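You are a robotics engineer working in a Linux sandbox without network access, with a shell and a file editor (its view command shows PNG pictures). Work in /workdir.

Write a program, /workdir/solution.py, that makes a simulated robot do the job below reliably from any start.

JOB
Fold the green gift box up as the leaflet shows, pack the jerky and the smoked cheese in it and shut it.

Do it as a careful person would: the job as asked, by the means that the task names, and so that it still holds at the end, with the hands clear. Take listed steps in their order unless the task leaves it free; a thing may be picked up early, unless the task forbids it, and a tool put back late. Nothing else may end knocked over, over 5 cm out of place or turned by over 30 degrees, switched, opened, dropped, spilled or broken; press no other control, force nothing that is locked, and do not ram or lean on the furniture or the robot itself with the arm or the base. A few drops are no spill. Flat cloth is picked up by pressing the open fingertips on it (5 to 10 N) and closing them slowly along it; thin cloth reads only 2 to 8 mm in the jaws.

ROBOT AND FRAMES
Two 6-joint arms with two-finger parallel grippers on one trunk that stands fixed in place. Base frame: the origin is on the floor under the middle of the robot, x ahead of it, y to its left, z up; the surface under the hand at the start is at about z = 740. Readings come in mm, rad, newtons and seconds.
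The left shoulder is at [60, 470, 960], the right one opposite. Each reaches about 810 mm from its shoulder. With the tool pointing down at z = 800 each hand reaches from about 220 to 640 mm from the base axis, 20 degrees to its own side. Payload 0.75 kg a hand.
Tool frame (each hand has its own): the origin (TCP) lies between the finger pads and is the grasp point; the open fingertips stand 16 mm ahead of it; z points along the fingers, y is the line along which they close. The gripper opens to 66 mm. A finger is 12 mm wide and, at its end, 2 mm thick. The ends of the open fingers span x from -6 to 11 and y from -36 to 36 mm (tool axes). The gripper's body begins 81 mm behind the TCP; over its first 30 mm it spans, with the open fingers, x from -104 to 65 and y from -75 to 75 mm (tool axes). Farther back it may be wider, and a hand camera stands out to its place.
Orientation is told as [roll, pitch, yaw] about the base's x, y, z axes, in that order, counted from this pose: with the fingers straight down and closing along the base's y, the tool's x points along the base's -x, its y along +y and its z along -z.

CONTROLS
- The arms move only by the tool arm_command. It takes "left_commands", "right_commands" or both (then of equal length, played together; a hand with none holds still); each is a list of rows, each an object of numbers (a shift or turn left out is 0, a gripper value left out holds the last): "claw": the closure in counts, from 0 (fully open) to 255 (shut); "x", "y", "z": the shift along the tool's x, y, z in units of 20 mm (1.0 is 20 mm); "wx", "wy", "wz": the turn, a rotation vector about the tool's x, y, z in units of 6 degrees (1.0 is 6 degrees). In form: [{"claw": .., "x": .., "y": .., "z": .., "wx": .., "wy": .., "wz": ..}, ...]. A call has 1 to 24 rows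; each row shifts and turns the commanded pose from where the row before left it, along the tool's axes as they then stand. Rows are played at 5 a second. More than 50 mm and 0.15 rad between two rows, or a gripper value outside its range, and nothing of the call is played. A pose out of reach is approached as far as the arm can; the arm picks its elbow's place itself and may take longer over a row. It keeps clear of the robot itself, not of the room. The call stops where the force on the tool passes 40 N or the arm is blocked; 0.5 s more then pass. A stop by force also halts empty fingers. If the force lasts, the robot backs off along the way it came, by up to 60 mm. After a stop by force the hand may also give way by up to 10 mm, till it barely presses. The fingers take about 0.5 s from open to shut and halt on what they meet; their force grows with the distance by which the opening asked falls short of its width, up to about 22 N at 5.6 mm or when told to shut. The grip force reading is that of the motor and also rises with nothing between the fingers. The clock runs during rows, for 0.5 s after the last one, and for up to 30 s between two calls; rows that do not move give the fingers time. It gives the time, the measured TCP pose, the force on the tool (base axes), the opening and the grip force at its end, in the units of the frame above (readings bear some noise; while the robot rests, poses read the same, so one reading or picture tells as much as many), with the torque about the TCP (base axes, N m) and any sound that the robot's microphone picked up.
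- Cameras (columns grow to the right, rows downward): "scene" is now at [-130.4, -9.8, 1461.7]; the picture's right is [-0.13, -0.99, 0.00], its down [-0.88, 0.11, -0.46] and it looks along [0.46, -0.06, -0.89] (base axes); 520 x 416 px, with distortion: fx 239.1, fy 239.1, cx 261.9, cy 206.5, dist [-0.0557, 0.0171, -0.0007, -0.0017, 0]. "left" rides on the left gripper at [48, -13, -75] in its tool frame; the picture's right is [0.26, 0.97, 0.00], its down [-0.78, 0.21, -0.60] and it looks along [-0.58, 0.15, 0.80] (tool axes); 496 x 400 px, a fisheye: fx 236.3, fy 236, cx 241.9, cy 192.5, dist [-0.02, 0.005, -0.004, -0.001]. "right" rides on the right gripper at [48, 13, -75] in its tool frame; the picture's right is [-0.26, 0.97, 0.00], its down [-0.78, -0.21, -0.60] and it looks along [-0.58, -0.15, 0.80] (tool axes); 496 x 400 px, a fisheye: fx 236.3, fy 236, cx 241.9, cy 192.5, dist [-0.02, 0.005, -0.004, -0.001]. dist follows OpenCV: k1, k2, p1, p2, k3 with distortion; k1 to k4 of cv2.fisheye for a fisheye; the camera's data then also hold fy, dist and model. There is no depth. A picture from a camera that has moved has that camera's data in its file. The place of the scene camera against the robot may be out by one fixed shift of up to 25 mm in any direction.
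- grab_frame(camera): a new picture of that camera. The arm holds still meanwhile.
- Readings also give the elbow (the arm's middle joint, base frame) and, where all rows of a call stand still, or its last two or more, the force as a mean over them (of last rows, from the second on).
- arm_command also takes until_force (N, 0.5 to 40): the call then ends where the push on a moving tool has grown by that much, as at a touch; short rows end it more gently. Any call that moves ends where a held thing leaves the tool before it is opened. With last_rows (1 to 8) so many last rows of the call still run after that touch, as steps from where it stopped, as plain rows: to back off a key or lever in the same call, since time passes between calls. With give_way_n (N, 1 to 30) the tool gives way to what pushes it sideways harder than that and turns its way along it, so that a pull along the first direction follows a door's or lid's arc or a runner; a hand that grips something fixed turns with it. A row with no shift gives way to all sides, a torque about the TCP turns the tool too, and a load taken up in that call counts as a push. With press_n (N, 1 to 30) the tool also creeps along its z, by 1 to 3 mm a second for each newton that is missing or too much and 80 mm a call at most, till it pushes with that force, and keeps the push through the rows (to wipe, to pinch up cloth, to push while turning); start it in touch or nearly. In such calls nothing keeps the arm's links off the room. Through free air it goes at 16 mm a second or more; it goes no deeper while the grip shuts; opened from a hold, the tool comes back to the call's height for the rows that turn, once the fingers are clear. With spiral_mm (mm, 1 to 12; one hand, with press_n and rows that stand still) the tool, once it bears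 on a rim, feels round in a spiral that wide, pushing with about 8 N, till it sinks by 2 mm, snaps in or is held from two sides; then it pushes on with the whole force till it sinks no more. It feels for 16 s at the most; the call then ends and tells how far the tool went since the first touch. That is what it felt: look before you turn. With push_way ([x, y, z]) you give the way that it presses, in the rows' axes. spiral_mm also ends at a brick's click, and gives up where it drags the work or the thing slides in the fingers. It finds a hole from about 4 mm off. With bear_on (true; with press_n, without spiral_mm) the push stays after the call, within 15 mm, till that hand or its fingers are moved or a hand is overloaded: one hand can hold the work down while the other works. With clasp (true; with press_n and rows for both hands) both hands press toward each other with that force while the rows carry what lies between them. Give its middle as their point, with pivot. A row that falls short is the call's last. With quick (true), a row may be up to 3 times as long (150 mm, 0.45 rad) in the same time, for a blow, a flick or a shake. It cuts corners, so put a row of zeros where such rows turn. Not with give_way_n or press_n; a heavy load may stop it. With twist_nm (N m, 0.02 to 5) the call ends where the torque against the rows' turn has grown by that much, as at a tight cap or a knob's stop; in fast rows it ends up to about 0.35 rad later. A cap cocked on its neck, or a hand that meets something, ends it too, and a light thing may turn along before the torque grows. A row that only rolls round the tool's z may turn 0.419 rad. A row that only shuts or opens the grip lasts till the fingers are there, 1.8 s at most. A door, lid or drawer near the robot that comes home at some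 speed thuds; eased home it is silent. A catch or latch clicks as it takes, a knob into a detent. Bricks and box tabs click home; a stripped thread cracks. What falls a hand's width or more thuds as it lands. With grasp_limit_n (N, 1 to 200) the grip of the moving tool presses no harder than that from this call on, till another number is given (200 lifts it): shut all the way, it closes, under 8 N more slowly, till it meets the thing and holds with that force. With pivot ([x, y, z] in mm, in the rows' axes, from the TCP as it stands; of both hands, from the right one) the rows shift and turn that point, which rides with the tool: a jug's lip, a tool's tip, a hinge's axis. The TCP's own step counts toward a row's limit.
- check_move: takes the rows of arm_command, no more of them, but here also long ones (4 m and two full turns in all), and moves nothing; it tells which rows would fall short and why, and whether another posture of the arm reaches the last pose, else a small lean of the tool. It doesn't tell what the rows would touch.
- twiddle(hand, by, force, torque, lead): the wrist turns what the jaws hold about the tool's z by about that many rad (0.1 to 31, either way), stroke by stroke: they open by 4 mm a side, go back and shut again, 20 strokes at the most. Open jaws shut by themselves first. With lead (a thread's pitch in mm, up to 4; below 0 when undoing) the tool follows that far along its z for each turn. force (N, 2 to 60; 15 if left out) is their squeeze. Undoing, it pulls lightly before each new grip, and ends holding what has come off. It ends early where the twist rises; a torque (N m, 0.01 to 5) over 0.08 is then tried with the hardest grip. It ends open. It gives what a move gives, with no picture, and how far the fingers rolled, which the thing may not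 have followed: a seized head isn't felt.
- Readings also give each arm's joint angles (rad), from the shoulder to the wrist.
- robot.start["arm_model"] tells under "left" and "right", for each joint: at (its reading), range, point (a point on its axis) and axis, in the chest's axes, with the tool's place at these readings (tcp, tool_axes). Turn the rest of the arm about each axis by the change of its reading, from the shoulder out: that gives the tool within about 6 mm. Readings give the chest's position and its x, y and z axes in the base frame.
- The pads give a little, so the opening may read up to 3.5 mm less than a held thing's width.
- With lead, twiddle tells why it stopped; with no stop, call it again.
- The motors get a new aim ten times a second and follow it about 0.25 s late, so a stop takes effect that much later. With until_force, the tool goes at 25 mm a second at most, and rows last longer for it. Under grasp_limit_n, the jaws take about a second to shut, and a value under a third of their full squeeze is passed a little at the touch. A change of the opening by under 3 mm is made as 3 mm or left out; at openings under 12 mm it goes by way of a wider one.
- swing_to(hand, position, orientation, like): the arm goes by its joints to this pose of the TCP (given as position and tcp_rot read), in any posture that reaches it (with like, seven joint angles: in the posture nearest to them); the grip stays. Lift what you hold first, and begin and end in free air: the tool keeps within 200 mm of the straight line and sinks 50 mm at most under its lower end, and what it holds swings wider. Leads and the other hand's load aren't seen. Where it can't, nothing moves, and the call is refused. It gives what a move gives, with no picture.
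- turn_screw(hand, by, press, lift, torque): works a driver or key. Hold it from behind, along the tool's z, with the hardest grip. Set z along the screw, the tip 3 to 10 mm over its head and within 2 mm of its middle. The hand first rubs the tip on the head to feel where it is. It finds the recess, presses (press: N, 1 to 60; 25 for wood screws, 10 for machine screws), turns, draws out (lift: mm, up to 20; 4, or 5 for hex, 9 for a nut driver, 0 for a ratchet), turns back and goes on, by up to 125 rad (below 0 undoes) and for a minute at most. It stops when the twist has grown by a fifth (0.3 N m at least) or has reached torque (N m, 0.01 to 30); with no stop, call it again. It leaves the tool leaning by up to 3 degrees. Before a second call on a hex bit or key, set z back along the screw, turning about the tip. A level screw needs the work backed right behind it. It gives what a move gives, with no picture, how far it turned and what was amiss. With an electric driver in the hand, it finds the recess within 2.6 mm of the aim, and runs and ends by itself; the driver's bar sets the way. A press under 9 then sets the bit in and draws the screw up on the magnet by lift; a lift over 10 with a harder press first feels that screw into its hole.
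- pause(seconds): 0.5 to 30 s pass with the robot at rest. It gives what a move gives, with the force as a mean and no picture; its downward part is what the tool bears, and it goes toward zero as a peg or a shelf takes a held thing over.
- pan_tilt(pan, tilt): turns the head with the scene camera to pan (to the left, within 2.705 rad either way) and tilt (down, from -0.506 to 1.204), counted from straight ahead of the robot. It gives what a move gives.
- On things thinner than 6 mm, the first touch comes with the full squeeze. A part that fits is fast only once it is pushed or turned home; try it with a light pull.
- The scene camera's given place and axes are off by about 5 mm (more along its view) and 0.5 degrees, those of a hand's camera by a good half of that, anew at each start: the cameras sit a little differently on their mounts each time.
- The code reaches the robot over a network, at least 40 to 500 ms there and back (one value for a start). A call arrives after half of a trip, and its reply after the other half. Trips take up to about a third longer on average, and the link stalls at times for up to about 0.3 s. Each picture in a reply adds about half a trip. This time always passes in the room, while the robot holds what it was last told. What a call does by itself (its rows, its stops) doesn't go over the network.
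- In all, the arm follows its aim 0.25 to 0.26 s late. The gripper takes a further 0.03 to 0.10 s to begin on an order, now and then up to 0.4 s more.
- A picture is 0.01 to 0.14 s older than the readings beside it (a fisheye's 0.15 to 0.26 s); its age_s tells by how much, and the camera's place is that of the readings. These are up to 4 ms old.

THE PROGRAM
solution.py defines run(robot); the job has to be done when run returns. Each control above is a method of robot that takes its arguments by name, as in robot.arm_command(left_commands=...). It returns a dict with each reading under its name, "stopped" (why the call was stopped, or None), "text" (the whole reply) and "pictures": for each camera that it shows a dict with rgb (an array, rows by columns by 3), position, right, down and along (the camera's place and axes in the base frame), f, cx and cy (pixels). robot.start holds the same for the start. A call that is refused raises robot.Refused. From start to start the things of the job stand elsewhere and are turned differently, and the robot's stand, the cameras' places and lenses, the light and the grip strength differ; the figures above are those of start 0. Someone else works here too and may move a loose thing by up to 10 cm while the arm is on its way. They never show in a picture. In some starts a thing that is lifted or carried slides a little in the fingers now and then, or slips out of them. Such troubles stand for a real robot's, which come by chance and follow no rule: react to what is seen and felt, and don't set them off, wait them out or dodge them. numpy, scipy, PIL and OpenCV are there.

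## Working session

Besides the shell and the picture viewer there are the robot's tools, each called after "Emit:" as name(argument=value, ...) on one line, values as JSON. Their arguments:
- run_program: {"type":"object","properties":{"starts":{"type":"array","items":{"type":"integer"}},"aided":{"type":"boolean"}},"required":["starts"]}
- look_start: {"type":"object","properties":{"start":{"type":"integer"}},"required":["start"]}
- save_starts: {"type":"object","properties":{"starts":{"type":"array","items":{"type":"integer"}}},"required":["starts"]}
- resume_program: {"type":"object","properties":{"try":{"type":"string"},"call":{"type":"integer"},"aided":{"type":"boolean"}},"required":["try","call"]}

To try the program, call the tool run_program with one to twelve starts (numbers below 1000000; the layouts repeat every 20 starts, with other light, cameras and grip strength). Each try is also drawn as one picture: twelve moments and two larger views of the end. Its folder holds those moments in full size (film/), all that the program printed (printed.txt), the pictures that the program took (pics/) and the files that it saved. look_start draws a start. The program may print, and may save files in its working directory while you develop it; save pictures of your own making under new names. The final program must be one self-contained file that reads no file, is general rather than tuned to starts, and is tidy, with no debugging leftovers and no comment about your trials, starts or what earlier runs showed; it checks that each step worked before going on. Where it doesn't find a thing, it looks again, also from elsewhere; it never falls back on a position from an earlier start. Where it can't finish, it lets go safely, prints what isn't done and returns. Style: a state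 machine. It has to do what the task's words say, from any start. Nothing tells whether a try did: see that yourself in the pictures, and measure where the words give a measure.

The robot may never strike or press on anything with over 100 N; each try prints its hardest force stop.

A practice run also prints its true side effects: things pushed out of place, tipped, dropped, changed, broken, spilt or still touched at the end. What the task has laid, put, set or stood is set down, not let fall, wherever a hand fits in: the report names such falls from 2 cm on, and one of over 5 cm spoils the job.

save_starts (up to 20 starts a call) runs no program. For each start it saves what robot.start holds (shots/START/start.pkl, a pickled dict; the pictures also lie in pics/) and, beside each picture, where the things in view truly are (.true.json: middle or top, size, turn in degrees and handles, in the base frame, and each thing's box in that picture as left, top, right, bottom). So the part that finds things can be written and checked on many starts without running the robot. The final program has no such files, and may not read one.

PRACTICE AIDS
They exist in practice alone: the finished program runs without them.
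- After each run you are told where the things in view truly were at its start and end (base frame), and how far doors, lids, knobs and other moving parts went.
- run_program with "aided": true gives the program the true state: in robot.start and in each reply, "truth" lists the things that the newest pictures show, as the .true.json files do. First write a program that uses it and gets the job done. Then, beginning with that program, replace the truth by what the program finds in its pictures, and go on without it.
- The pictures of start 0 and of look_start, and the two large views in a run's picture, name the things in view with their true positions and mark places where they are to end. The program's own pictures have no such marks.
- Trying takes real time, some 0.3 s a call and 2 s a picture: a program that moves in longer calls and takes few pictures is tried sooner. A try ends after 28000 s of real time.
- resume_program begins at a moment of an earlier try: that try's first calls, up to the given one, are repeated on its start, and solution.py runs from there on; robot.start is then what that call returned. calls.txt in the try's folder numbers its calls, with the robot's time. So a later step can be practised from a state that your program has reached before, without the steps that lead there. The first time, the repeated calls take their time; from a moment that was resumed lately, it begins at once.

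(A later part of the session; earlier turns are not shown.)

```bash
cd /workdir; awk '/# ---- the food/,/# ---- shutting the box/' dev/parts/4_job.py
```

```text
    # ---- the food

    def grasp_axes(self, place, leans):
        """The tool axes for the first of the leans, as pitch and roll, at which the right hand can take a pack."""
        point, along = vec(*place[:2], TABLE + 7), heading(place[2])
        along *= np.sign(along @ (self.right.chain.points[0] - point))
        across = np.cross(Z, along)
        for (pitch, roll), sign in product(leans, (1, -1)):
            axes = turn(along, sign * roll) @ turn(across, pitch) @ tool(-Z, -across)
            if self.can_hold(point, axes):
                return axes
        return None

    def can_hold(self, point, axes):
        """Whether the right hand has room, reach and bend of the wrist to spare for a pose in the base frame."""
        outward = unit((point - self.right.chain.points[0]) * [1, 1, 0])
        body = point + np.array([(x, y, -97) for x in (-104, 65) for y in (-75, 75)]) @ axes.T
        joints = self.right.joints(point + 25 * outward, axes)
        return (np.all((body[:, 0] > PLATE_EDGE + 35) | (body[:, 2] > PLATE_TOP + 35))
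                and joints is not None and abs(joints[3]) < 0.9 and joints[4] > 0.5)

    def search_table(self, name):
        """Finds a pack on the table with the scene camera, or else with the right hand's."""
        rig, corners = self.rig, ((220, -480), (740, 120))
        self.rest(self.right)
        score, place = self.box.find_pack(rig.picture("scene"), name, *corners)
        for way in (Way(vec(320, -280, 260), facing(30)), Way(vec(400, -150, 260), facing(-60))):
            if score < 0.27:
                rig.use(vec(0, 0, 0))
                rig.travel(self.right, way)
                rig.pause(0.5)
                score, place = self.box.find_pack(rig.picture("right"), name, *corners)
        if score < 0.27:
            raise Trouble(f"the {name} is not to be seen")
        return place

    def close_look(self, name, place):
        """Looks at a pack from close by and at a slant, against the glare of its film."""
        rig, right, best = self.rig, self.right, (0.27, None)
        rig.use(vec(0, 0, 0))
        for swing in (0, 60, -60):
            inward = unit((right.chain.points[0] - vec(*place[:2], 0)) * [1, 1, 0])
            azimuth = np.degrees(np.arctan2(-inward[1], -inward[0])) + swing
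            spot = vec(*place[:2], 75) - 70 * heading(azimuth)
            spot += inward * max(0, np.linalg.norm((spot - right.chain.points[0])[:2]) - 560)
            rig.travel(right, Way(np.maximum(spot, [260, -450, 0]), facing(azimuth), gap=OPEN))
            rig.pause(0.5)
            found = self.box.find_pack(rig.picture("right"), name, place[:2] - 120, place[:2] + 120)
            if found[0] > best[0] and np.linalg.norm(found[1][:2] - place[:2]) > 25:
                place, best = found[1], found
                continue
            best = max(best, found, key=lambda f: f[0])
            if best[0] > 0.55:
                break
        if best[1] is None:
            raise Trouble(f"the {name} is not where it was")
        return best[1]

    def pick(self, name, place, axes, gap=OPEN):
        """Takes a pack up gently and gives the height at which the fingertips took it."""
        rig, right, pack = self.rig, self.right, PACKS[name]

        def at(z):
            return Way(vec(*place[:2], z + abs(axes[2, 1]) * 25), axes, gap=gap)

        rig.use(vec(0, 0, 0))
        rig.travel(right, at(67))
        rig.go(right, [at(32), at(pack.height + 1)], 20, wait=2)
        level = rig.felt(right)[2]
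        rig.go(right, [at(pack.height - 7)], 4, wait=2)
        if level - rig.felt(right)[2] < 3.5:
            raise Trouble(f"a finger has come down on the {name}")
        rig.go(right, [at(7)], wait=2)
        if not -5 < rig.grip(right, 6, wait=7) - pack.width < 10:
            raise Trouble(f"the {name} is not between the fingers")
        rig.go(right, [at(39)._replace(gap=0)], 15, wait=0, carrying=True)
        return at(7).point[2]

    def put(self, name, way):
        """Lowers the held pack onto what is under a way and lets it go."""
        rig, right, width = self.rig, self.right, PACKS[name].width
        if right.opening < width - 6:
            raise Trouble(f"the {name} has slipped out of the fingers")
        rig.go(right, [shifted(way, 18 * Z)], 20, wait=0, carrying=True)
        rig.go(right, [way._replace(force=-2 * Z)], 6, carrying=True)
        rig.open(right, width + 9)
        rig.lift(right, 85)

    def pull_in(self, name, place):
        """Draws a pack that lies too far off nearer. Only steep fingertips stick on its film."""
        rig, right, shoulder = self.rig, self.right, self.right.chain.points[0] * [1, 1, 0]
        spot = min(footprint(PACKS[name], place, -15, -15), key=lambda point: np.linalg.norm(point - shoulder))
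        inward = unit(shoulder - spot)
        rig.use(vec(0, 0, 0))
        for lean in (20, 30, 36, 40, 44):
            way = Way(spot + PACKS[name].height * Z, tool(-sin(lean) * inward - cos(lean) * Z, -inward), gap=0)
            if right.joints(*rig.to_base(shifted(way, -8 * inward))) is not None:
                break
        else:
            way = shifted(way, 5 * inward)
        rig.travel(right, shifted(way, 30 * inward + 45 * Z))
        rig.press(right, way, 3)
        right.pressing = False
        rig.go(right, [shifted(rig.here(right), 70 * inward)._replace(force=-3 * Z)], 5)
        rig.lift(right, 60)

    def in_the_way(self, name, place):
        """Whether a pack lies where the box or the hands will have to go."""
        x, y, _ = footprint(PACKS[name], place, 5, 5).T
        front, work = self.front_x, self.work_x
        zones = ((-255, front - 60, front + 30), (-230, front - 80, front + 75), (-175, front - 100, work + 100),
                 (-130, front - 130, work + 130), (-40, 0, work + 190))
        return any(np.any((y > right) & (x > near) & (x < far)) for right, near, far in zones)

    def is_clear(self, name, place):
        return not self.in_the_way(name, place + [0, 8, 0])

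    def is_handy(self, name, place):
        return self.grasp_axes(place, self.PACKING_LEANS) is not None

    def bare_spots(self, view, name, place, axes):
        """The bare spots on which the hand can lay a pack, nearest first, each with the tool's axes."""
        pack, camera = PACKS[name], self.box.camera(view, self.box.x)[:2]
        bare = view.woody & (view.light > -0.4) & (view.yellow < 0.14)
        spots = [vec(x, y, place[2] + twist) for x in range(300, 551, 15) for y in range(-415, -144, 15)
                 for twist in (0, 45, -45)]
        for spot in sorted(spots, key=lambda s: np.linalg.norm(s - place)):
            points = footprint(pack, spot, 12, 30)
            off = (points - vec(*place[:2], 0)) @ turn(Z, place[2])
            own = np.all(np.abs(off[:, :2]) < vec(pack.length, pack.width) / 2 + 16, 1)
            free = own | (view.sample(bare, view.project(points + TABLE * Z, *camera)) > 0.5)
            turned = turn(Z, spot[2] - place[2]) @ axes
            if free.all() and self.can_hold(vec(*spot[:2], TABLE + 7), turned):
                yield spot, turned

    def set_aside(self, name, place, wishes):
        """Moves a pack to a bare spot that meets all the wishes, or else at least the first."""
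        rig = self.rig
        for _ in range(4):
            self.rest(self.right)
            view = rig.picture("scene")
            place = self.close_look(name, place)
            axes = self.grasp_axes(place, self.ANY_LEANS)
            if axes is not None:
                break
            self.pull_in(name, place)
            place = self.search_table(name)
        else:
            raise Trouble(f"the {name} is out of reach")
        for needs in (wishes, wishes[:1]):
            for spot, turned in self.bare_spots(view, name, place, axes):
                if np.linalg.norm(spot[:2] - place[:2]) > 30 and all(need(name, spot) for need in needs):
                    way = Way(vec(*spot[:2], self.pick(name, place, axes) + 0.5), turned)
                    rig.travel(self.right, shifted(way, 32 * Z), wait=0, carrying=True)
                    self.put(name, way)
                    return spot
        raise Trouble(f"there is no bare spot for the {name}")

    def make_room(self):
        for name in PACKS:
            place = self.search_table(name)
            if self.in_the_way(name, place):
                self.set_aside(name, place, [self.is_clear, self.is_handy])
        self.rest(self.right)

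    def look_inside(self):
        """Looks into the open box with the right hand and tells where each pack lies in it."""
        rig = self.rig
        rig.use(self.box.pose)
        self.approach(self.right, Way(vec(0, -115, 130), facing(90, -90, -5), gap=OPEN), ["back"])
        view, middle, inside = self.rig.last_view, self.box.pose[:2], {}
        for name in PACKS:
            score, place = self.box.find_pack(view, name, middle - 70, middle + 70)
            if score > 0.2:
                inside[name] = place
        return inside

    def lies_well(self, name, place):
        """Whether a pack in the box leaves room for the wings and the flap."""
        u, v, _ = ((footprint(PACKS[name], place) - vec(*self.box.pose[:2], 0)) @ turn(Z, self.box.pose[2])).T
        return np.abs(u).max() < 75 and -58 < v.min() and v.max() < 80

    def carry_over_wall(self, way):
        """See-saws the held pack over the front wall, so that it is never far above what lies under it."""
        rig, right, here = self.rig, self.right, self.rig.here(self.right)
        (u, v, z), slot = here.point, way.point[0]

        def on_wall(along, tilt):
            return Way(vec(slot, -78.5, 68) + turn(U, tilt) @ vec(0, along, 7), turn(U, tilt) @ way.axes)

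        dip = next((dip for dip in range(20, 0, -3) if right.joints(*rig.to_base(on_wall(78, -dip))) is not None), 0)
        around = [Way(vec(u, -165, z), here.axes)] if v > -165 else []
        rig.go(right, around + [Way(vec(slot, -165, z), way.axes)], 40, 0.13, np.inf, carrying=True)
        rig.go(right, [on_wall(-70, 20), on_wall(-40, 20), on_wall(-20, 8), on_wall(20, -0.4 * dip), on_wall(40, -dip),
                       on_wall(70, -dip), shifted(way, 25 * Z)], 32, 0.142, np.inf, wait=0, carrying=True)

    def pack(self, name):
        """Lays a pack in its half of the box, from the table or from where it has fallen in."""
        rig, right, pack = self.rig, self.right, PACKS[name]
        place = self.look_inside().get(name)
        inside = place is not None
        if not inside:
            place = self.close_look(name, self.search_table(name))
            if not self.is_handy(name, place):
                place = self.close_look(name, self.set_aside(name, place, [self.is_handy]))
        elif self.lies_well(name, place):
            return
        axes = self.grasp_axes(place, self.PACKING_LEANS[::-1] if inside else self.PACKING_LEANS)
        if axes is None:
            raise Trouble(f"the {name} is out of reach")
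        height = self.pick(name, place, axes, pack.width + 10 if inside else OPEN)
        pitch = np.degrees(np.arcsin(np.linalg.norm(axes[:2, 2])))
        self.box.observe(rig.picture("scene"))
        rig.use(self.box.pose)
        way = Way(vec(pack.slot, 6, height + 0.5 + (0 if inside else CARD)), leaning(-90, pitch, -U))
        if inside:
            rig.travel(right, shifted(way, 32 * Z), carrying=True)
        else:
            self.carry_over_wall(way)
        self.put(name, way)
        place = self.look_inside().get(name)
        if place is None or not self.lies_well(name, place):
            raise Trouble(f"the {name} does not lie as it should in the box")

    # ---- shutting the box
```

```bash
cd /workdir; cat dev/parts/1_base.py dev/parts/2_vision.py
```

```text
"""Fold the green gift box as its leaflet shows, pack the jerky and the cheese, and shut it.

The job is a state machine (class Job). It works through two helpers: Estimate fits a
jointed model of the box to the green outline in the pictures, and learns on the flat
blank how far arms and cameras are off; Rig turns fingertip paths into commands for the
soft arms.

Lengths are in mm, forces in N, angles of the box in degrees. The box frame has its origin
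on the table under the middle of the box's floor; V points to the lid, U along the lid's
hinge, away from the robot, and Z up.
"""
import re
from collections import Counter, namedtuple
from itertools import product

import cv2
import numpy as np
from scipy.ndimage import map_coordinates
from scipy.spatial import cKDTree
from scipy.spatial.transform import Rotation

U, V, Z = np.eye(3)
NO_FORCE = np.zeros(3)
TABLE = 740.0
PLATE_EDGE, PLATE_TOP = 165.0, 820.0      # the robot's own base plate
TIP = 16.0                                # fingertips ahead of the TCP
OPEN = 66.0


class Trouble(Exception):
    """A step did not go as planned."""


# ---------------------------------------------------------------- geometry

def sin(degrees):
    return np.sin(np.radians(degrees))


def cos(degrees):
    return np.cos(np.radians(degrees))


def vec(*values):
    return np.array(values, float)


def unit(v):
    return np.asarray(v, float) / np.linalg.norm(v)


def ramp(x, zero, one):
    return np.clip((x - zero) / (one - zero), 0, 1)


def spin(rotation_vector):
    return Rotation.from_rotvec(rotation_vector).as_matrix()


def turn(axis, degrees):
    return spin(unit(axis) * np.radians(degrees))


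def turn_between(a, b):
    """The rotation vector, in the axes a, that takes them to the axes b."""
    return Rotation.from_matrix(a.T @ b).as_rotvec()


def heading(azimuth):
    return cos(azimuth) * U + sin(azimuth) * V


def rising(elevation):
    """The direction that rises from V toward Z, and beyond toward -V."""
    return cos(elevation) * V + sin(elevation) * Z


def tool(fingers, jaws):
    """Tool axes with the fingers along one direction, closing as nearly as can be along another."""
    z = unit(fingers)
    y = unit(jaws - z * (jaws @ z))
    return np.stack([np.cross(y, z), y, z], 1)


def leaning(azimuth, lean, jaws):
    """Tool axes with the fingers down and the wrist leaning toward an azimuth."""
    return tool(-sin(lean) * heading(azimuth) - cos(lean) * Z, jaws)


def from_behind(elevation):
    """Tool axes for a hand that comes from the lid's side, one finger above the other."""
    return tool(-rising(elevation), -rising(elevation + 90))


# ---------------------------------------------------------------- the box and the food

Panel = namedtuple("Panel", "parent hinge outward outline")
Pack = namedtuple("Pack", "length width height slot")

CARD = 3.0
SIDE_HINGE, SIDE_HEIGHT, EAR_HINGE = 86.5, 53.2, 78.3
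FRONT_HINGE, INNER_HINGE, INNER_HEIGHT = -81.6, -141.3, 50.2
WING_HINGE, FLAP_HINGE = 81.6, 287.7
FAR, NEAR = 1, -1
FRONT, BACK = -1, 1
PACKS = {"smoked cheese": Pack(100, 44, 22, 31), "jerky": Pack(112, 50, 20, -30)}


def blank_panels():
    """The panels as they lie in the flat blank, each after the one that it hangs on."""
    def mirrored(half):
        return half + [(-u, v) for u, v in reversed(half)]

    panels = {
        "floor": (None, (0, 0), V, mirrored([(86.5, -81.6), (86.5, 81.7)])),
        "front": ("floor", (0, FRONT_HINGE), -V, mirrored([(88, -134.7), (88, -81.6)])),
        "top": ("front", (0, -134.7), -V, mirrored([(85, -141.3), (86, -134.7)])),
        "inner": ("top", (0, INNER_HINGE), -V, mirrored(
            [(30, -191.5), (32, -194.3), (62, -194.3), (64, -191.5), (81.5, -191.5), (84, -141.3)])),
        "back": ("floor", (0, 81.7), V, mirrored([(86, 81.7), (86, 134.7)])),
        "lid": ("back", (0, 134.7), V, mirrored([(81.6, 134.7), (81.6, FLAP_HINGE)])),
        "flap": ("lid", (0, FLAP_HINGE), V, mirrored([(76.5, FLAP_HINGE), (65, 331)])),
    }
    side = [(86.5, -78.3), (139.7, -78.3), (139.7, 78.3), (86.5, 78.3)]
    ear = [(89.5, 78.3), (138, 78.3), (138, 119), (128, 137), (89.5, 137)]
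    wing = [(81.6, 140.5), (90, 142), (103, 151), (115, 168), (126.5, 190), (126.5, 265), (81.6, 281)]
    for su in (FAR, NEAR):
        panels["side", su] = ("floor", (su * SIDE_HINGE, 0), su * U, [(su * u, v) for u, v in side])
        panels["wing", su] = ("lid", (su * WING_HINGE, 0), su * U, [(su * u, v) for u, v in wing])
        for sv in (FRONT, BACK):
            panels["ear", su, sv] = (("side", su), (0, sv * EAR_HINGE), sv * V,
                                     [(su * u, sv * v) for u, v in ear])
    return {name: Panel(parent, vec(*hinge, CARD / 2), outward, np.array(outline, float))
            for name, (parent, hinge, outward, outline) in panels.items()}


def rim(outline, spacing=5.0):
    """Points round a flat outline, at mid-thickness, and the outline's direction at each."""
    points, directions = [], []
    for a, b in zip(outline, np.roll(outline, -1, 0)):
        count = int(np.ceil(np.linalg.norm(b - a) / spacing))
        for t in (np.arange(count) + 0.5) / count:
            points.append([*(a + (b - a) * t), CARD / 2])
            directions.append([*unit(b - a), 0])
    return np.array(points), np.array(directions)


PANELS = blank_panels()
HINGES = [name for name in PANELS if name != "floor"]
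RIMS = {name: rim(panel.outline) for name, panel in PANELS.items()}


def on_inner_wall(front, top, inner, reach, proud=CARD / 2):
    """The point on the inner wall's outer face, reach from its hinge, at these three folds."""
    def along(angle):
        return rising(180 - angle)
    return (FRONT_HINGE * V + CARD / 2 * Z + 53.1 * along(front) + 6.6 * along(front + top)
            + reach * along(front + top + inner) + proud * along(front + top + inner - 90))


def on_lid(back, lid, v):
    """The point on the lid's middle line that lies at v in the flat blank."""
    return 81.7 * V + CARD / 2 * Z + 53 * rising(back) + (v - 134.7) * rising(back + lid)


# ---------------------------------------------------------------- the arms

JOINTS = [0, 1, 3, 4, 5, 6]               # the third reading is a fixed joint
FINGERS_DOWN = np.diag([-1.0, 1.0, -1.0])


def read_pose(reply, hand):
    angles = Rotation.from_euler("xyz", reply[hand + "_tcp_rot"])
    return vec(*reply[hand + "_position"]), angles.as_matrix() @ FINGERS_DOWN


class Chain:
    """The kinematics of one arm, from its joint readings to its TCP."""

    def __init__(self, start, hand):
        model, chest = start["arm_model"][hand], vec(*start["chest position"])
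        self.at = np.array(model["at"])[JOINTS]
        self.limits = np.array(model["range"])[JOINTS]
        self.points = np.array(model["point"])[JOINTS] + chest
        self.axes = np.array([unit(model["axis"][i]) for i in JOINTS])
        self.tcp = chest + model["tcp"]
        self.tool_axes = Rotation.from_matrix(np.array(model["tool_axes"]).T).as_matrix()

    def forward(self, q):
        """The TCP's position and axes, its Jacobian, and a point on each joint's axis."""
        rotation, shift, axes, points = np.eye(3), np.zeros(3), [], []
        for step, axis, point in zip(spin(self.axes * (q - self.at)[:, None]), self.axes, self.points):
            axes.append(rotation @ axis)
            points.append(rotation @ point + shift)
            shift = shift + rotation @ (point - step @ point)
            rotation = rotation @ step
        position, axes, points = rotation @ self.tcp + shift, np.array(axes), np.array(points)
        jacobian = np.vstack([np.cross(axes, position - points).T, axes.T])
        return position, rotation @ self.tool_axes, jacobian, points

    def inverse(self, position, axes, q):
        """The joint angles near q for a pose of the TCP, and by how much they miss it."""
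        weights = vec(1, 1, 1, 200, 200, 200)
        for _ in range(80):
            now, now_axes, jacobian, _ = self.forward(q)
            error = np.r_[position - now, now_axes @ turn_between(now_axes, axes)] * weights
            miss = np.linalg.norm(error)
            if miss < 0.01:
                break
            jacobian = jacobian * weights[:, None]
            step = np.linalg.solve(jacobian.T @ jacobian + np.eye(6) * (4 + 10 * miss), jacobian.T @ error)
            q = np.clip(q + step / max(1, np.abs(step).max() / 0.3), *self.limits.T)
        return q, miss

    def posture(self, position, axes):
        """Like inverse, in the posture with the wrist bent down and the least twist of the forearm."""
        def bearing(point):
            return np.arctan2(*(point - self.points[0])[1::-1])
        waist = self.at[0] + (bearing(position) - bearing(self.tcp)) * self.axes[0, 2]
        found = [self.inverse(position, axes, vec(waist, 0.3, 1.2, 0, 1.6, roll)) for roll in (0, -2, 2)]
        return min(found, key=lambda f: 10 * f[1] + abs(f[0][3]) + 3 * (f[0][4] < 0))


# ---------------------------------------------------------------- seeing

class View:
    """One picture: its lens, its colours against the table's wood, and its green outline."""

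    def __init__(self, camera, picture):
        self.camera = camera
        self.lens = {key: picture[key] for key in ("model", "dist", "f", "fy", "cx", "cy")}
        self.position = vec(*picture["position"])
        self.axes = Rotation.from_matrix(
            np.stack([picture["right"], picture["down"], picture["along"]], 1)).as_matrix()
        self.rgb = cv2.GaussianBlur(picture["rgb"].astype(np.float32), (0, 0), 0.7)
        warmth = self.rgb[..., 0] - self.rgb[..., 2]
        wood = np.median(self.rgb[warmth > 0.6 * np.percentile(warmth, 96)], 0)
        red, green, blue = np.log((self.rgb + 8) / (wood + 8)).transpose(2, 0, 1)
        self.light = np.maximum(red, green)
        self.yellow = (red + green) / 2 - blue
        self.purple = (red + blue) / 2 - green
        self.green = (green - red > 0.3) & (self.purple < -0.1) & (green > -2.1)
        self.woody = (np.abs(self.purple) < 0.1) & (np.abs(self.yellow - 0.08) < 0.2) & (self.light > -1.3)
        self.other = ~self.green & (self.woody | (self.light > -0.45))
        near_green = cv2.dilate(self.green.astype(np.uint8), np.ones((5, 5))) > 0
        self.white = ramp(self.yellow, -0.03, -0.14) * (self.light > -0.45) * ~near_green
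        self.trace_outline()

    def trace_outline(self):
        """Finds the points, with their normals, where green card meets something light."""
        mask = cv2.morphologyEx(self.green.astype(np.uint8), cv2.MORPH_OPEN, np.ones((2, 2)))
        contours, _ = cv2.findContours(mask, cv2.RETR_LIST, cv2.CHAIN_APPROX_NONE)
        points = np.vstack([c[:, 0] for c in contours if len(c) > 30] + [np.zeros((1, 2))])
        soft = cv2.GaussianBlur(mask.astype(np.float32), (0, 0), 2)
        normals = -np.stack([self.sample(np.gradient(soft, axis=a), points) for a in (1, 0)], 1)
        normals /= np.linalg.norm(normals, axis=1, keepdims=True) + 1e-9
        offsets = np.arange(-3.5, 3.6, 0.5)
        across = points[:, None] + normals[:, None] * offsets[:, None]
        profile = self.sample(self.rgb[..., 1] - self.rgb[..., 0], across)
        inside, outside = profile[:, :3].mean(1), profile[:, -3:].mean(1)
        share = np.clip((profile - outside[:, None]) / np.maximum(inside - outside, 1)[:, None], 0, 1)
        points = points + normals * (0.5 * share.sum(1) - 3.75)[:, None]
        keep = (self.sample(self.other, points + 3 * normals) > 0.5) & (inside - outside > 10)
        keep[-1] = True
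        self.edges, self.normals = points[keep], normals[keep]
        self.tree = cKDTree(np.c_[self.edges, 15 * self.normals])

    @staticmethod
    def sample(image, pixels):
        return map_coordinates(image.astype(np.float32), [pixels[..., 1], pixels[..., 0]], order=1)

    def project(self, points, position, axes):
        """The pixels of points in the base frame, with the camera at the given pose."""
        x, y, z = np.moveaxis((points - position) @ axes, -1, 0)
        lens, k = self.lens, self.lens["dist"]
        if lens["model"] == "fisheye":
            radius = np.hypot(x, y) + 1e-9
            angle = np.arctan2(radius, z)
            t = np.minimum(angle, 1.3) ** 2
            scale = angle * (1 + t * (k[0] + t * (k[1] + t * (k[2] + t * k[3])))) / radius
            a, b = x * scale, y * scale
        else:
            x, y = x / np.maximum(z, 1), y / np.maximum(z, 1)
            t = x * x + y * y
            scale = 1 + t * (k[0] + t * (k[1] + t * k[4]))
            a = x * scale + 2 * k[2] * x * y + k[3] * (t + 2 * x * x)
            b = y * scale + 2 * k[3] * x * y + k[2] * (t + 2 * y * y)
        return np.stack([lens["f"] * a + lens["cx"], lens["fy"] * b + lens["cy"]], -1)


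Outline = namedtuple("Outline", "points pixels normals gradient panels")
Fit = namedtuple("Fit", "x spread matched share")


class Estimate:
    """A Kalman filter over the errors of arms and cameras and the pose and folds of the box.

    For each arm it holds six joint offsets, the shift and turn of its camera on the mount and
    the shift of its base. The last six numbers are a picture's own error of pose.
    """

    ARMS = {"left": slice(0, 15), "right": slice(15, 30)}
    SCENE, POSE, FOLDS, JITTER = slice(30, 36), slice(36, 39), slice(39, 53), slice(53, 59)
    ARM_SPREAD = [0.04] * 6 + [3] * 3 + [0.006] * 3 + [3] * 3
    LOOSE = vec(25, 25, 8)
    PAIRS = ("front", "inner"), ("back", "lid")

    def __init__(self, start):
        self.chains = {hand: Chain(start, hand) for hand in self.ARMS}
        self.mounts = {}
        for hand in self.ARMS:
            view, (position, axes) = View(hand, start["pictures"][hand]), read_pose(start, hand)
            self.mounts[hand] = axes.T @ (view.position - position), axes.T @ view.axes
        self.x = np.zeros(59)
        self.spread = np.diag(np.r_[self.ARM_SPREAD * 2, [15] * 3, [0.01] * 3, self.LOOSE,
                                    [0.3] * 14, [0.6] * 3, [0.002] * 3] ** 2)

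    @property
    def pose(self):
        return self.x[self.POSE].copy()

    def index(self, hinge):
        return self.FOLDS.start + HINGES.index(hinge)

    def angle(self, hinge):
        return self.x[self.index(hinge)]

    @staticmethod
    def loosened(spread, where, deviations):
        spread, where = spread.copy(), np.r_[where]
        spread[where, :] = spread[:, where] = 0
        spread[where, where] = np.square(deviations)
        return spread

    def expect(self, hinge, angle, deviation=5.0):
        self.x[self.index(hinge)] = angle
        self.spread = self.loosened(self.spread, self.index(hinge), deviation)

    def expect_pose(self, pose):
        self.x[self.POSE] = pose
        self.spread = self.loosened(self.spread, self.POSE, self.LOOSE)

    def end_calibration(self):
        self.spread = self.loosened(self.spread, slice(0, self.POSE.start), 0)
        self.spread = self.loosened(self.spread, self.JITTER, [1] * 3 + [0.004] * 3)

    def touched(self, hand, q, height):
        """Takes in that the fingertips are at this height with the joints at q."""
        position, axes, jacobian, _ = self.chains[hand].forward(q + self.x[self.ARMS[hand]][:6])
        row = np.zeros(len(self.x))
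        row[self.ARMS[hand]] = np.r_[jacobian[2] + np.cross(jacobian[3:].T, TIP * axes[:, 2])[:, 2],
                                     np.zeros(6), Z]
        error = height - position[2] - TIP * axes[2, 2] - self.x[self.ARMS[hand]][14]
        gain = self.spread @ row / (row @ self.spread @ row + 0.6 ** 2)
        self.x += gain * error
        self.spread -= np.outer(gain, row @ self.spread)

    def view(self, camera, picture, q=None):
        view = View(camera, picture)
        if camera in self.ARMS:
            offset, tilt = self.mounts[camera]
            axes = view.axes @ tilt.T
            view.q, _ = self.chains[camera].inverse(view.position - axes @ offset, axes, q)
        return view

    def camera(self, view, x):
        """The camera's true pose, and how it shifts and turns with each number of x."""
        twists = np.zeros((6, len(x)))
        twists[:, self.JITTER] = np.eye(6)
        if view.camera in self.ARMS:
            errors, (offset, tilt) = x[self.ARMS[view.camera]], self.mounts[view.camera]
            position, axes, jacobian, _ = self.chains[view.camera].forward(view.q + errors[:6])
            lever = axes @ (offset + errors[6:9])
            jacobian[:3] += np.cross(jacobian[3:].T, lever).T
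            twists[:, self.ARMS[view.camera]] = np.c_[jacobian, np.kron(np.eye(2), axes), np.eye(6, 3)]
            position, axes = position + lever + errors[12:], axes @ spin(errors[9:12]) @ tilt
        else:
            twists[:, self.SCENE] = np.eye(6)
            position, axes = view.position + x[self.SCENE][:3], spin(x[self.SCENE][3:]) @ view.axes
        return position + x[self.JITTER][:3], spin(x[self.JITTER][3:]) @ axes, twists

    def placed(self, x):
        """For each panel, the rotation and shift that take it from the blank to the base frame."""
        placed = {"floor": (turn(Z, x[self.POSE][2]), vec(*x[self.POSE][:2], TABLE))}
        for name, angle in zip(HINGES, x[self.FOLDS]):
            panel = PANELS[name]
            rotation, shift = placed[panel.parent]
            fold = turn(np.cross(panel.outward, Z), angle)
            placed[name] = rotation @ fold, shift + rotation @ (panel.hinge - fold @ panel.hinge)
        return placed

    def drawn(self, view, x):
        """The mask of the box's green in the picture, and the rims of the faces that the camera sees.

        The lid's printed outside is not green, nor are the dark rims beside it.
        """
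        def fill(points, value):
            cv2.fillPoly(mask, [np.round(view.project(points, position, axes) * 16).astype(np.int32)], value, shift=4)

        position, axes, _ = self.camera(view, x)
        mask, faces, printed = np.zeros(view.green.shape, np.uint8), [], None
        for name, (rotation, shift) in self.placed(x).items():
            points = RIMS[name][0] @ rotation.T + shift
            side = np.sign((position - points[0]) @ rotation[:, 2])
            points = points + side * CARD / 2 * rotation[:, 2]
            fill(points, 1)
            faces.append((points, RIMS[name][1] @ rotation.T))
            if name == "lid" and side < 0:
                printed = points + np.outer(0.1 * RIMS[name][0][:, 0], rotation[:, 0])
        if printed is not None:
            fill(printed, 0)
        return mask, faces

    def outline(self, view, x):
        """The points of the model that lie on its outline in the picture."""
        position, axes, _ = self.camera(view, x)
        mask, faces = self.drawn(view, x)
        points, directions = (np.vstack(part) for part in zip(*faces))
        panels = np.repeat(np.arange(len(faces)), [len(face[0]) for face in faces])
        pixels = view.project(points, position, axes)
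        slopes = np.stack([view.project(points + 0.1 * e, position, axes) - pixels for e in np.eye(3)], 2) / 0.1
        tangents = np.einsum("nij,nj->ni", slopes, directions)
        normals = tangents[:, ::-1] * [1, -1] / (np.linalg.norm(tangents, axis=1, keepdims=True) + 1e-9)
        ahead, behind = ((view.sample(mask, pixels + s * 2.5 * normals)
                          + view.sample(mask, pixels + s * 4 * normals)) / 2 for s in (1, -1))
        normals[ahead > behind] *= -1
        at_plate = points[:, 0] + (position - points)[:, 0] * np.clip(
            (PLATE_TOP - points[:, 2]) / np.maximum(position[2] - points[:, 2], 1), 0, 1)
        keep = ((np.minimum(ahead, behind) < 0.05) & (np.maximum(ahead, behind) > 0.7)
                & np.all((pixels > 6) & (pixels < np.array(mask.shape[::-1]) - 7), 1)
                & (at_plate > PLATE_EDGE + 12))
        gradient = np.einsum("ni,nij->nj", normals, slopes)
        return Outline(points[keep], pixels[keep], normals[keep], gradient[keep], panels[keep])

    def jacobian(self, view, x, outline):
        """How far each outline point moves along its normal with each number of x."""
        def by_twist(point):
            return np.c_[outline.gradient, np.cross(outline.points - point, outline.gradient)]
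        position, _, twists = self.camera(view, x)
        jacobian, placed = -by_twist(position) @ twists, self.placed(x)
        jacobian[:, self.POSE] = by_twist(placed["floor"][1])[:, [0, 1, 5]] * [1, 1, np.radians(1)]
        for number, name in enumerate(PANELS):
            mine = outline.panels == number
            while name != "floor" and mine.any():
                (rotation, shift), panel = placed[name], PANELS[name]
                axis = rotation @ np.cross(panel.outward, Z) * np.radians(1)
                jacobian[mine, self.index(name)] = by_twist(rotation @ panel.hinge + shift)[mine, 3:] @ axis
                name = panel.parent
        return jacobian

    def fit(self, view, prior, spread, x, slack=1.0):
        """Draws the model's outline, starting at x, onto the outline in the picture."""
        matched, share, narrowed = 0, 0.0, spread
        for _ in range(12):
            outline = self.outline(view, x)
            if len(outline.points) < 10:
                return Fit(prior, spread, 0, 0.0)
            jacobian = self.jacobian(view, x, outline)
            noise = np.hypot(0.5, 0.8 * np.linalg.norm(outline.gradient, axis=1))
            play = slack * np.sqrt(np.einsum("ni,ij,nj->n", jacobian, spread, jacobian))
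            sigma = np.hypot(noise, np.minimum(play, 25 * slack))
            _, nearest = view.tree.query(np.c_[outline.pixels, 15 * outline.normals])
            offsets = view.edges[nearest] - outline.pixels
            errors = np.sum(offsets * outline.normals, 1)
            found = ((np.linalg.norm(offsets, axis=1) < 3 + 3 * sigma)
                     & (np.sum(view.normals[nearest] * outline.normals, 1) > 0.8))
            weights = found / (3 * sigma ** 2) / (1 + (errors / (2 * sigma)) ** 2) ** 2
            narrowed = np.linalg.solve(np.eye(len(x)) + spread @ (jacobian.T * weights) @ jacobian, spread)
            x = prior + narrowed @ (jacobian.T @ (weights * (errors + jacobian @ (x - prior))))
            slack *= 0.6
            good = found & (np.abs(errors) < 2.5 * noise)
            in_sight = good | np.all([view.sample(view.green | view.other, outline.pixels + s * outline.normals) > 0.9
                                      for s in (-5, 5)], 0)
            matched, share = good.sum(), good.sum() / max(in_sight.sum(), 1)
        return Fit(x, (narrowed + narrowed.T) / 2, matched, share)

    def search(self, view, x, reach, yaws):
        """The best pose of the box on a coarse grid around x."""
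        position, axes, _ = self.camera(view, x)
        green, other = (cv2.GaussianBlur(m.astype(np.float32), (0, 0), 1.5) for m in (view.green, view.other))
        steps = np.arange(-reach, reach + 1, 8.0)
        shifts = np.array([(dx, dy, 0) for dx in steps for dy in steps])
        best = -np.inf, x
        for yaw in yaws:
            turned = x.copy()
            turned[self.POSE] += [0, 0, yaw]
            outline = self.outline(view, turned)
            points, gradient = outline.points[::3], outline.gradient[::3]
            outward = 8 * gradient / np.linalg.norm(gradient, axis=1, keepdims=True)
            inner, outer = (view.project(points + s * outward + shifts[:, None], position, axes) for s in (-1, 1))
            scores = np.sum(view.sample(green, inner) * view.sample(other, outer), 1)
            turned[self.POSE] += shifts[scores.argmax()]
            best = max(best, (scores.max(), turned), key=lambda b: b[0])
        return best[1]

    def scan(self, view, x, hinges):
        """Sets one or two folds of x to the angles that cover the picture's green best."""
        where, costs = [self.index(hinge) for hinge in hinges], []
        ranges = [range(-42 if "flap" in hinge or "ear" in hinge else 0, 131, 6 if len(hinges) == 1 else 9)
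                  for hinge in hinges]
        expected, choices = x[where], np.array(list(product(*ranges)), float)
        for angles in choices:
            x[where] = angles
            mask = self.drawn(view, x)[0] > 0
            costs.append(np.count_nonzero(mask & view.other) + np.count_nonzero(~mask & view.green))
        x[where] = choices[np.argmin(costs + 3 * np.abs(choices - expected).sum(1))]

    def observe(self, view, unsure=(), anywhere=False):
        """Takes in a picture and tells whether the box was found in it.

        The folds in unsure are tried through their whole range. A box that is no longer where
        it was is searched for around that place.
        """
        for hinge in unsure:
            self.expect(hinge, self.angle(hinge), 8)
        prior, loose = self.x.copy(), self.loosened(self.spread, self.POSE, self.LOOSE)
        fit = self.fit(view, prior, loose, prior)
        if fit.share < 0.8 or fit.matched < 40:
            reach, yaws = (200, range(-180, 180, 6)) if anywhere else (120, range(-30, 31, 5))
            moved = self.search(view, prior, reach, yaws)
            other = self.fit(view, moved, loose, moved, 0.4)
            if other.matched * other.share > 1.3 * fit.matched * fit.share:
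                fit, prior = other, moved
        pairs = [pair for pair in self.PAIRS if set(pair) <= set(unsure) and fit.share < 0.85]
        for groups in ([[hinge] for hinge in unsure], pairs):
            if groups:
                x, scanned = fit.x.copy(), prior.copy()
                for hinges in groups:
                    self.scan(view, x, hinges)
                where = [self.index(hinge) for hinge in unsure]
                scanned[where] = x[where]
                other = self.fit(view, scanned, loose, x, 0.6)
                if other.matched * other.share > 0.97 * fit.matched * fit.share:
                    fit, prior = other, scanned
        if fit.share < 0.55 or fit.matched < 30:
            return False
        shift = fit.x[self.POSE] - self.pose
        if shift @ np.linalg.solve((fit.spread + self.spread)[self.POSE, self.POSE], shift) < 20:
            prior[self.POSE] = self.pose
            fit = self.fit(view, prior, self.spread, fit.x, 0.1)
        jitter = np.sqrt(np.diag(self.spread)[self.JITTER])
        self.x, self.spread = fit.x, self.loosened(fit.spread, self.JITTER, jitter)
        self.x[self.JITTER] = 0
        return True

    def from_above(self, view, image, xs, ys, height):
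        """An image of the view laid onto a level plane: a row for each x, a column for each y."""
        position, axes, _ = self.camera(view, self.x)
        grid = np.stack(np.meshgrid(xs, ys, [TABLE + height], indexing="ij"), -1)[:, :, 0]
        return view.sample(image, view.project(grid, position, axes))

    def find_pack(self, view, name, low, high):
        """The best match, from 0 to 1, for a pack between two corners, and its x, y and yaw."""
        pack, cell = PACKS[name], 2.0
        if name == "jerky":
            colour = (ramp(view.purple, 0.03, 0.12) * ramp(view.light, -0.1, -0.3)
                      * (view.yellow + 2 * view.purple > -0.05))
        else:
            colour = (ramp(view.yellow, 0.05, 0.2) * ramp(view.light, -0.6, -0.25)
                      * ramp(view.purple, 0.01, -0.03) * ~view.green)
        xs, ys = (np.arange(a - 70, b + 71, cell) for a, b in zip(low, high))
        body = self.from_above(view, colour, xs, ys, 0.65 * pack.height)
        label = self.from_above(view, view.white, xs, ys, pack.height)
        dx, dy = np.mgrid[-35:36, -35:36] * cell
        best = 0.0, None
        for yaw in range(0, 180, 3):
            def inside(length, width):
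                along, across = dx * cos(yaw) + dy * sin(yaw), dy * cos(yaw) - dx * sin(yaw)
                return (np.clip((length / 2 - abs(along)) / cell + 0.5, 0, 1)
                        * np.clip((width / 2 - abs(across)) / cell + 0.5, 0, 1))
            whole, middle = inside(pack.length, pack.width), inside(pack.length * 0.55, pack.width * 0.45)
            ring, around = whole - middle, inside(pack.length + 20, pack.width + 20) - whole
            shape = cv2.filter2D(body, -1, ring / ring.sum() - around / around.sum()).clip(0)
            labelled = cv2.filter2D(label, -1, middle / middle.sum() - ring / ring.sum()).clip(0)
            score = (shape ** 0.65 * labelled ** 0.35)[35:-35, 35:-35]
            i, j = np.unravel_index(score.argmax(), score.shape)
            if score[i, j] > best[0]:
                best = score[i, j], vec(xs[i + 35], ys[j + 35], yaw)
        return best
```

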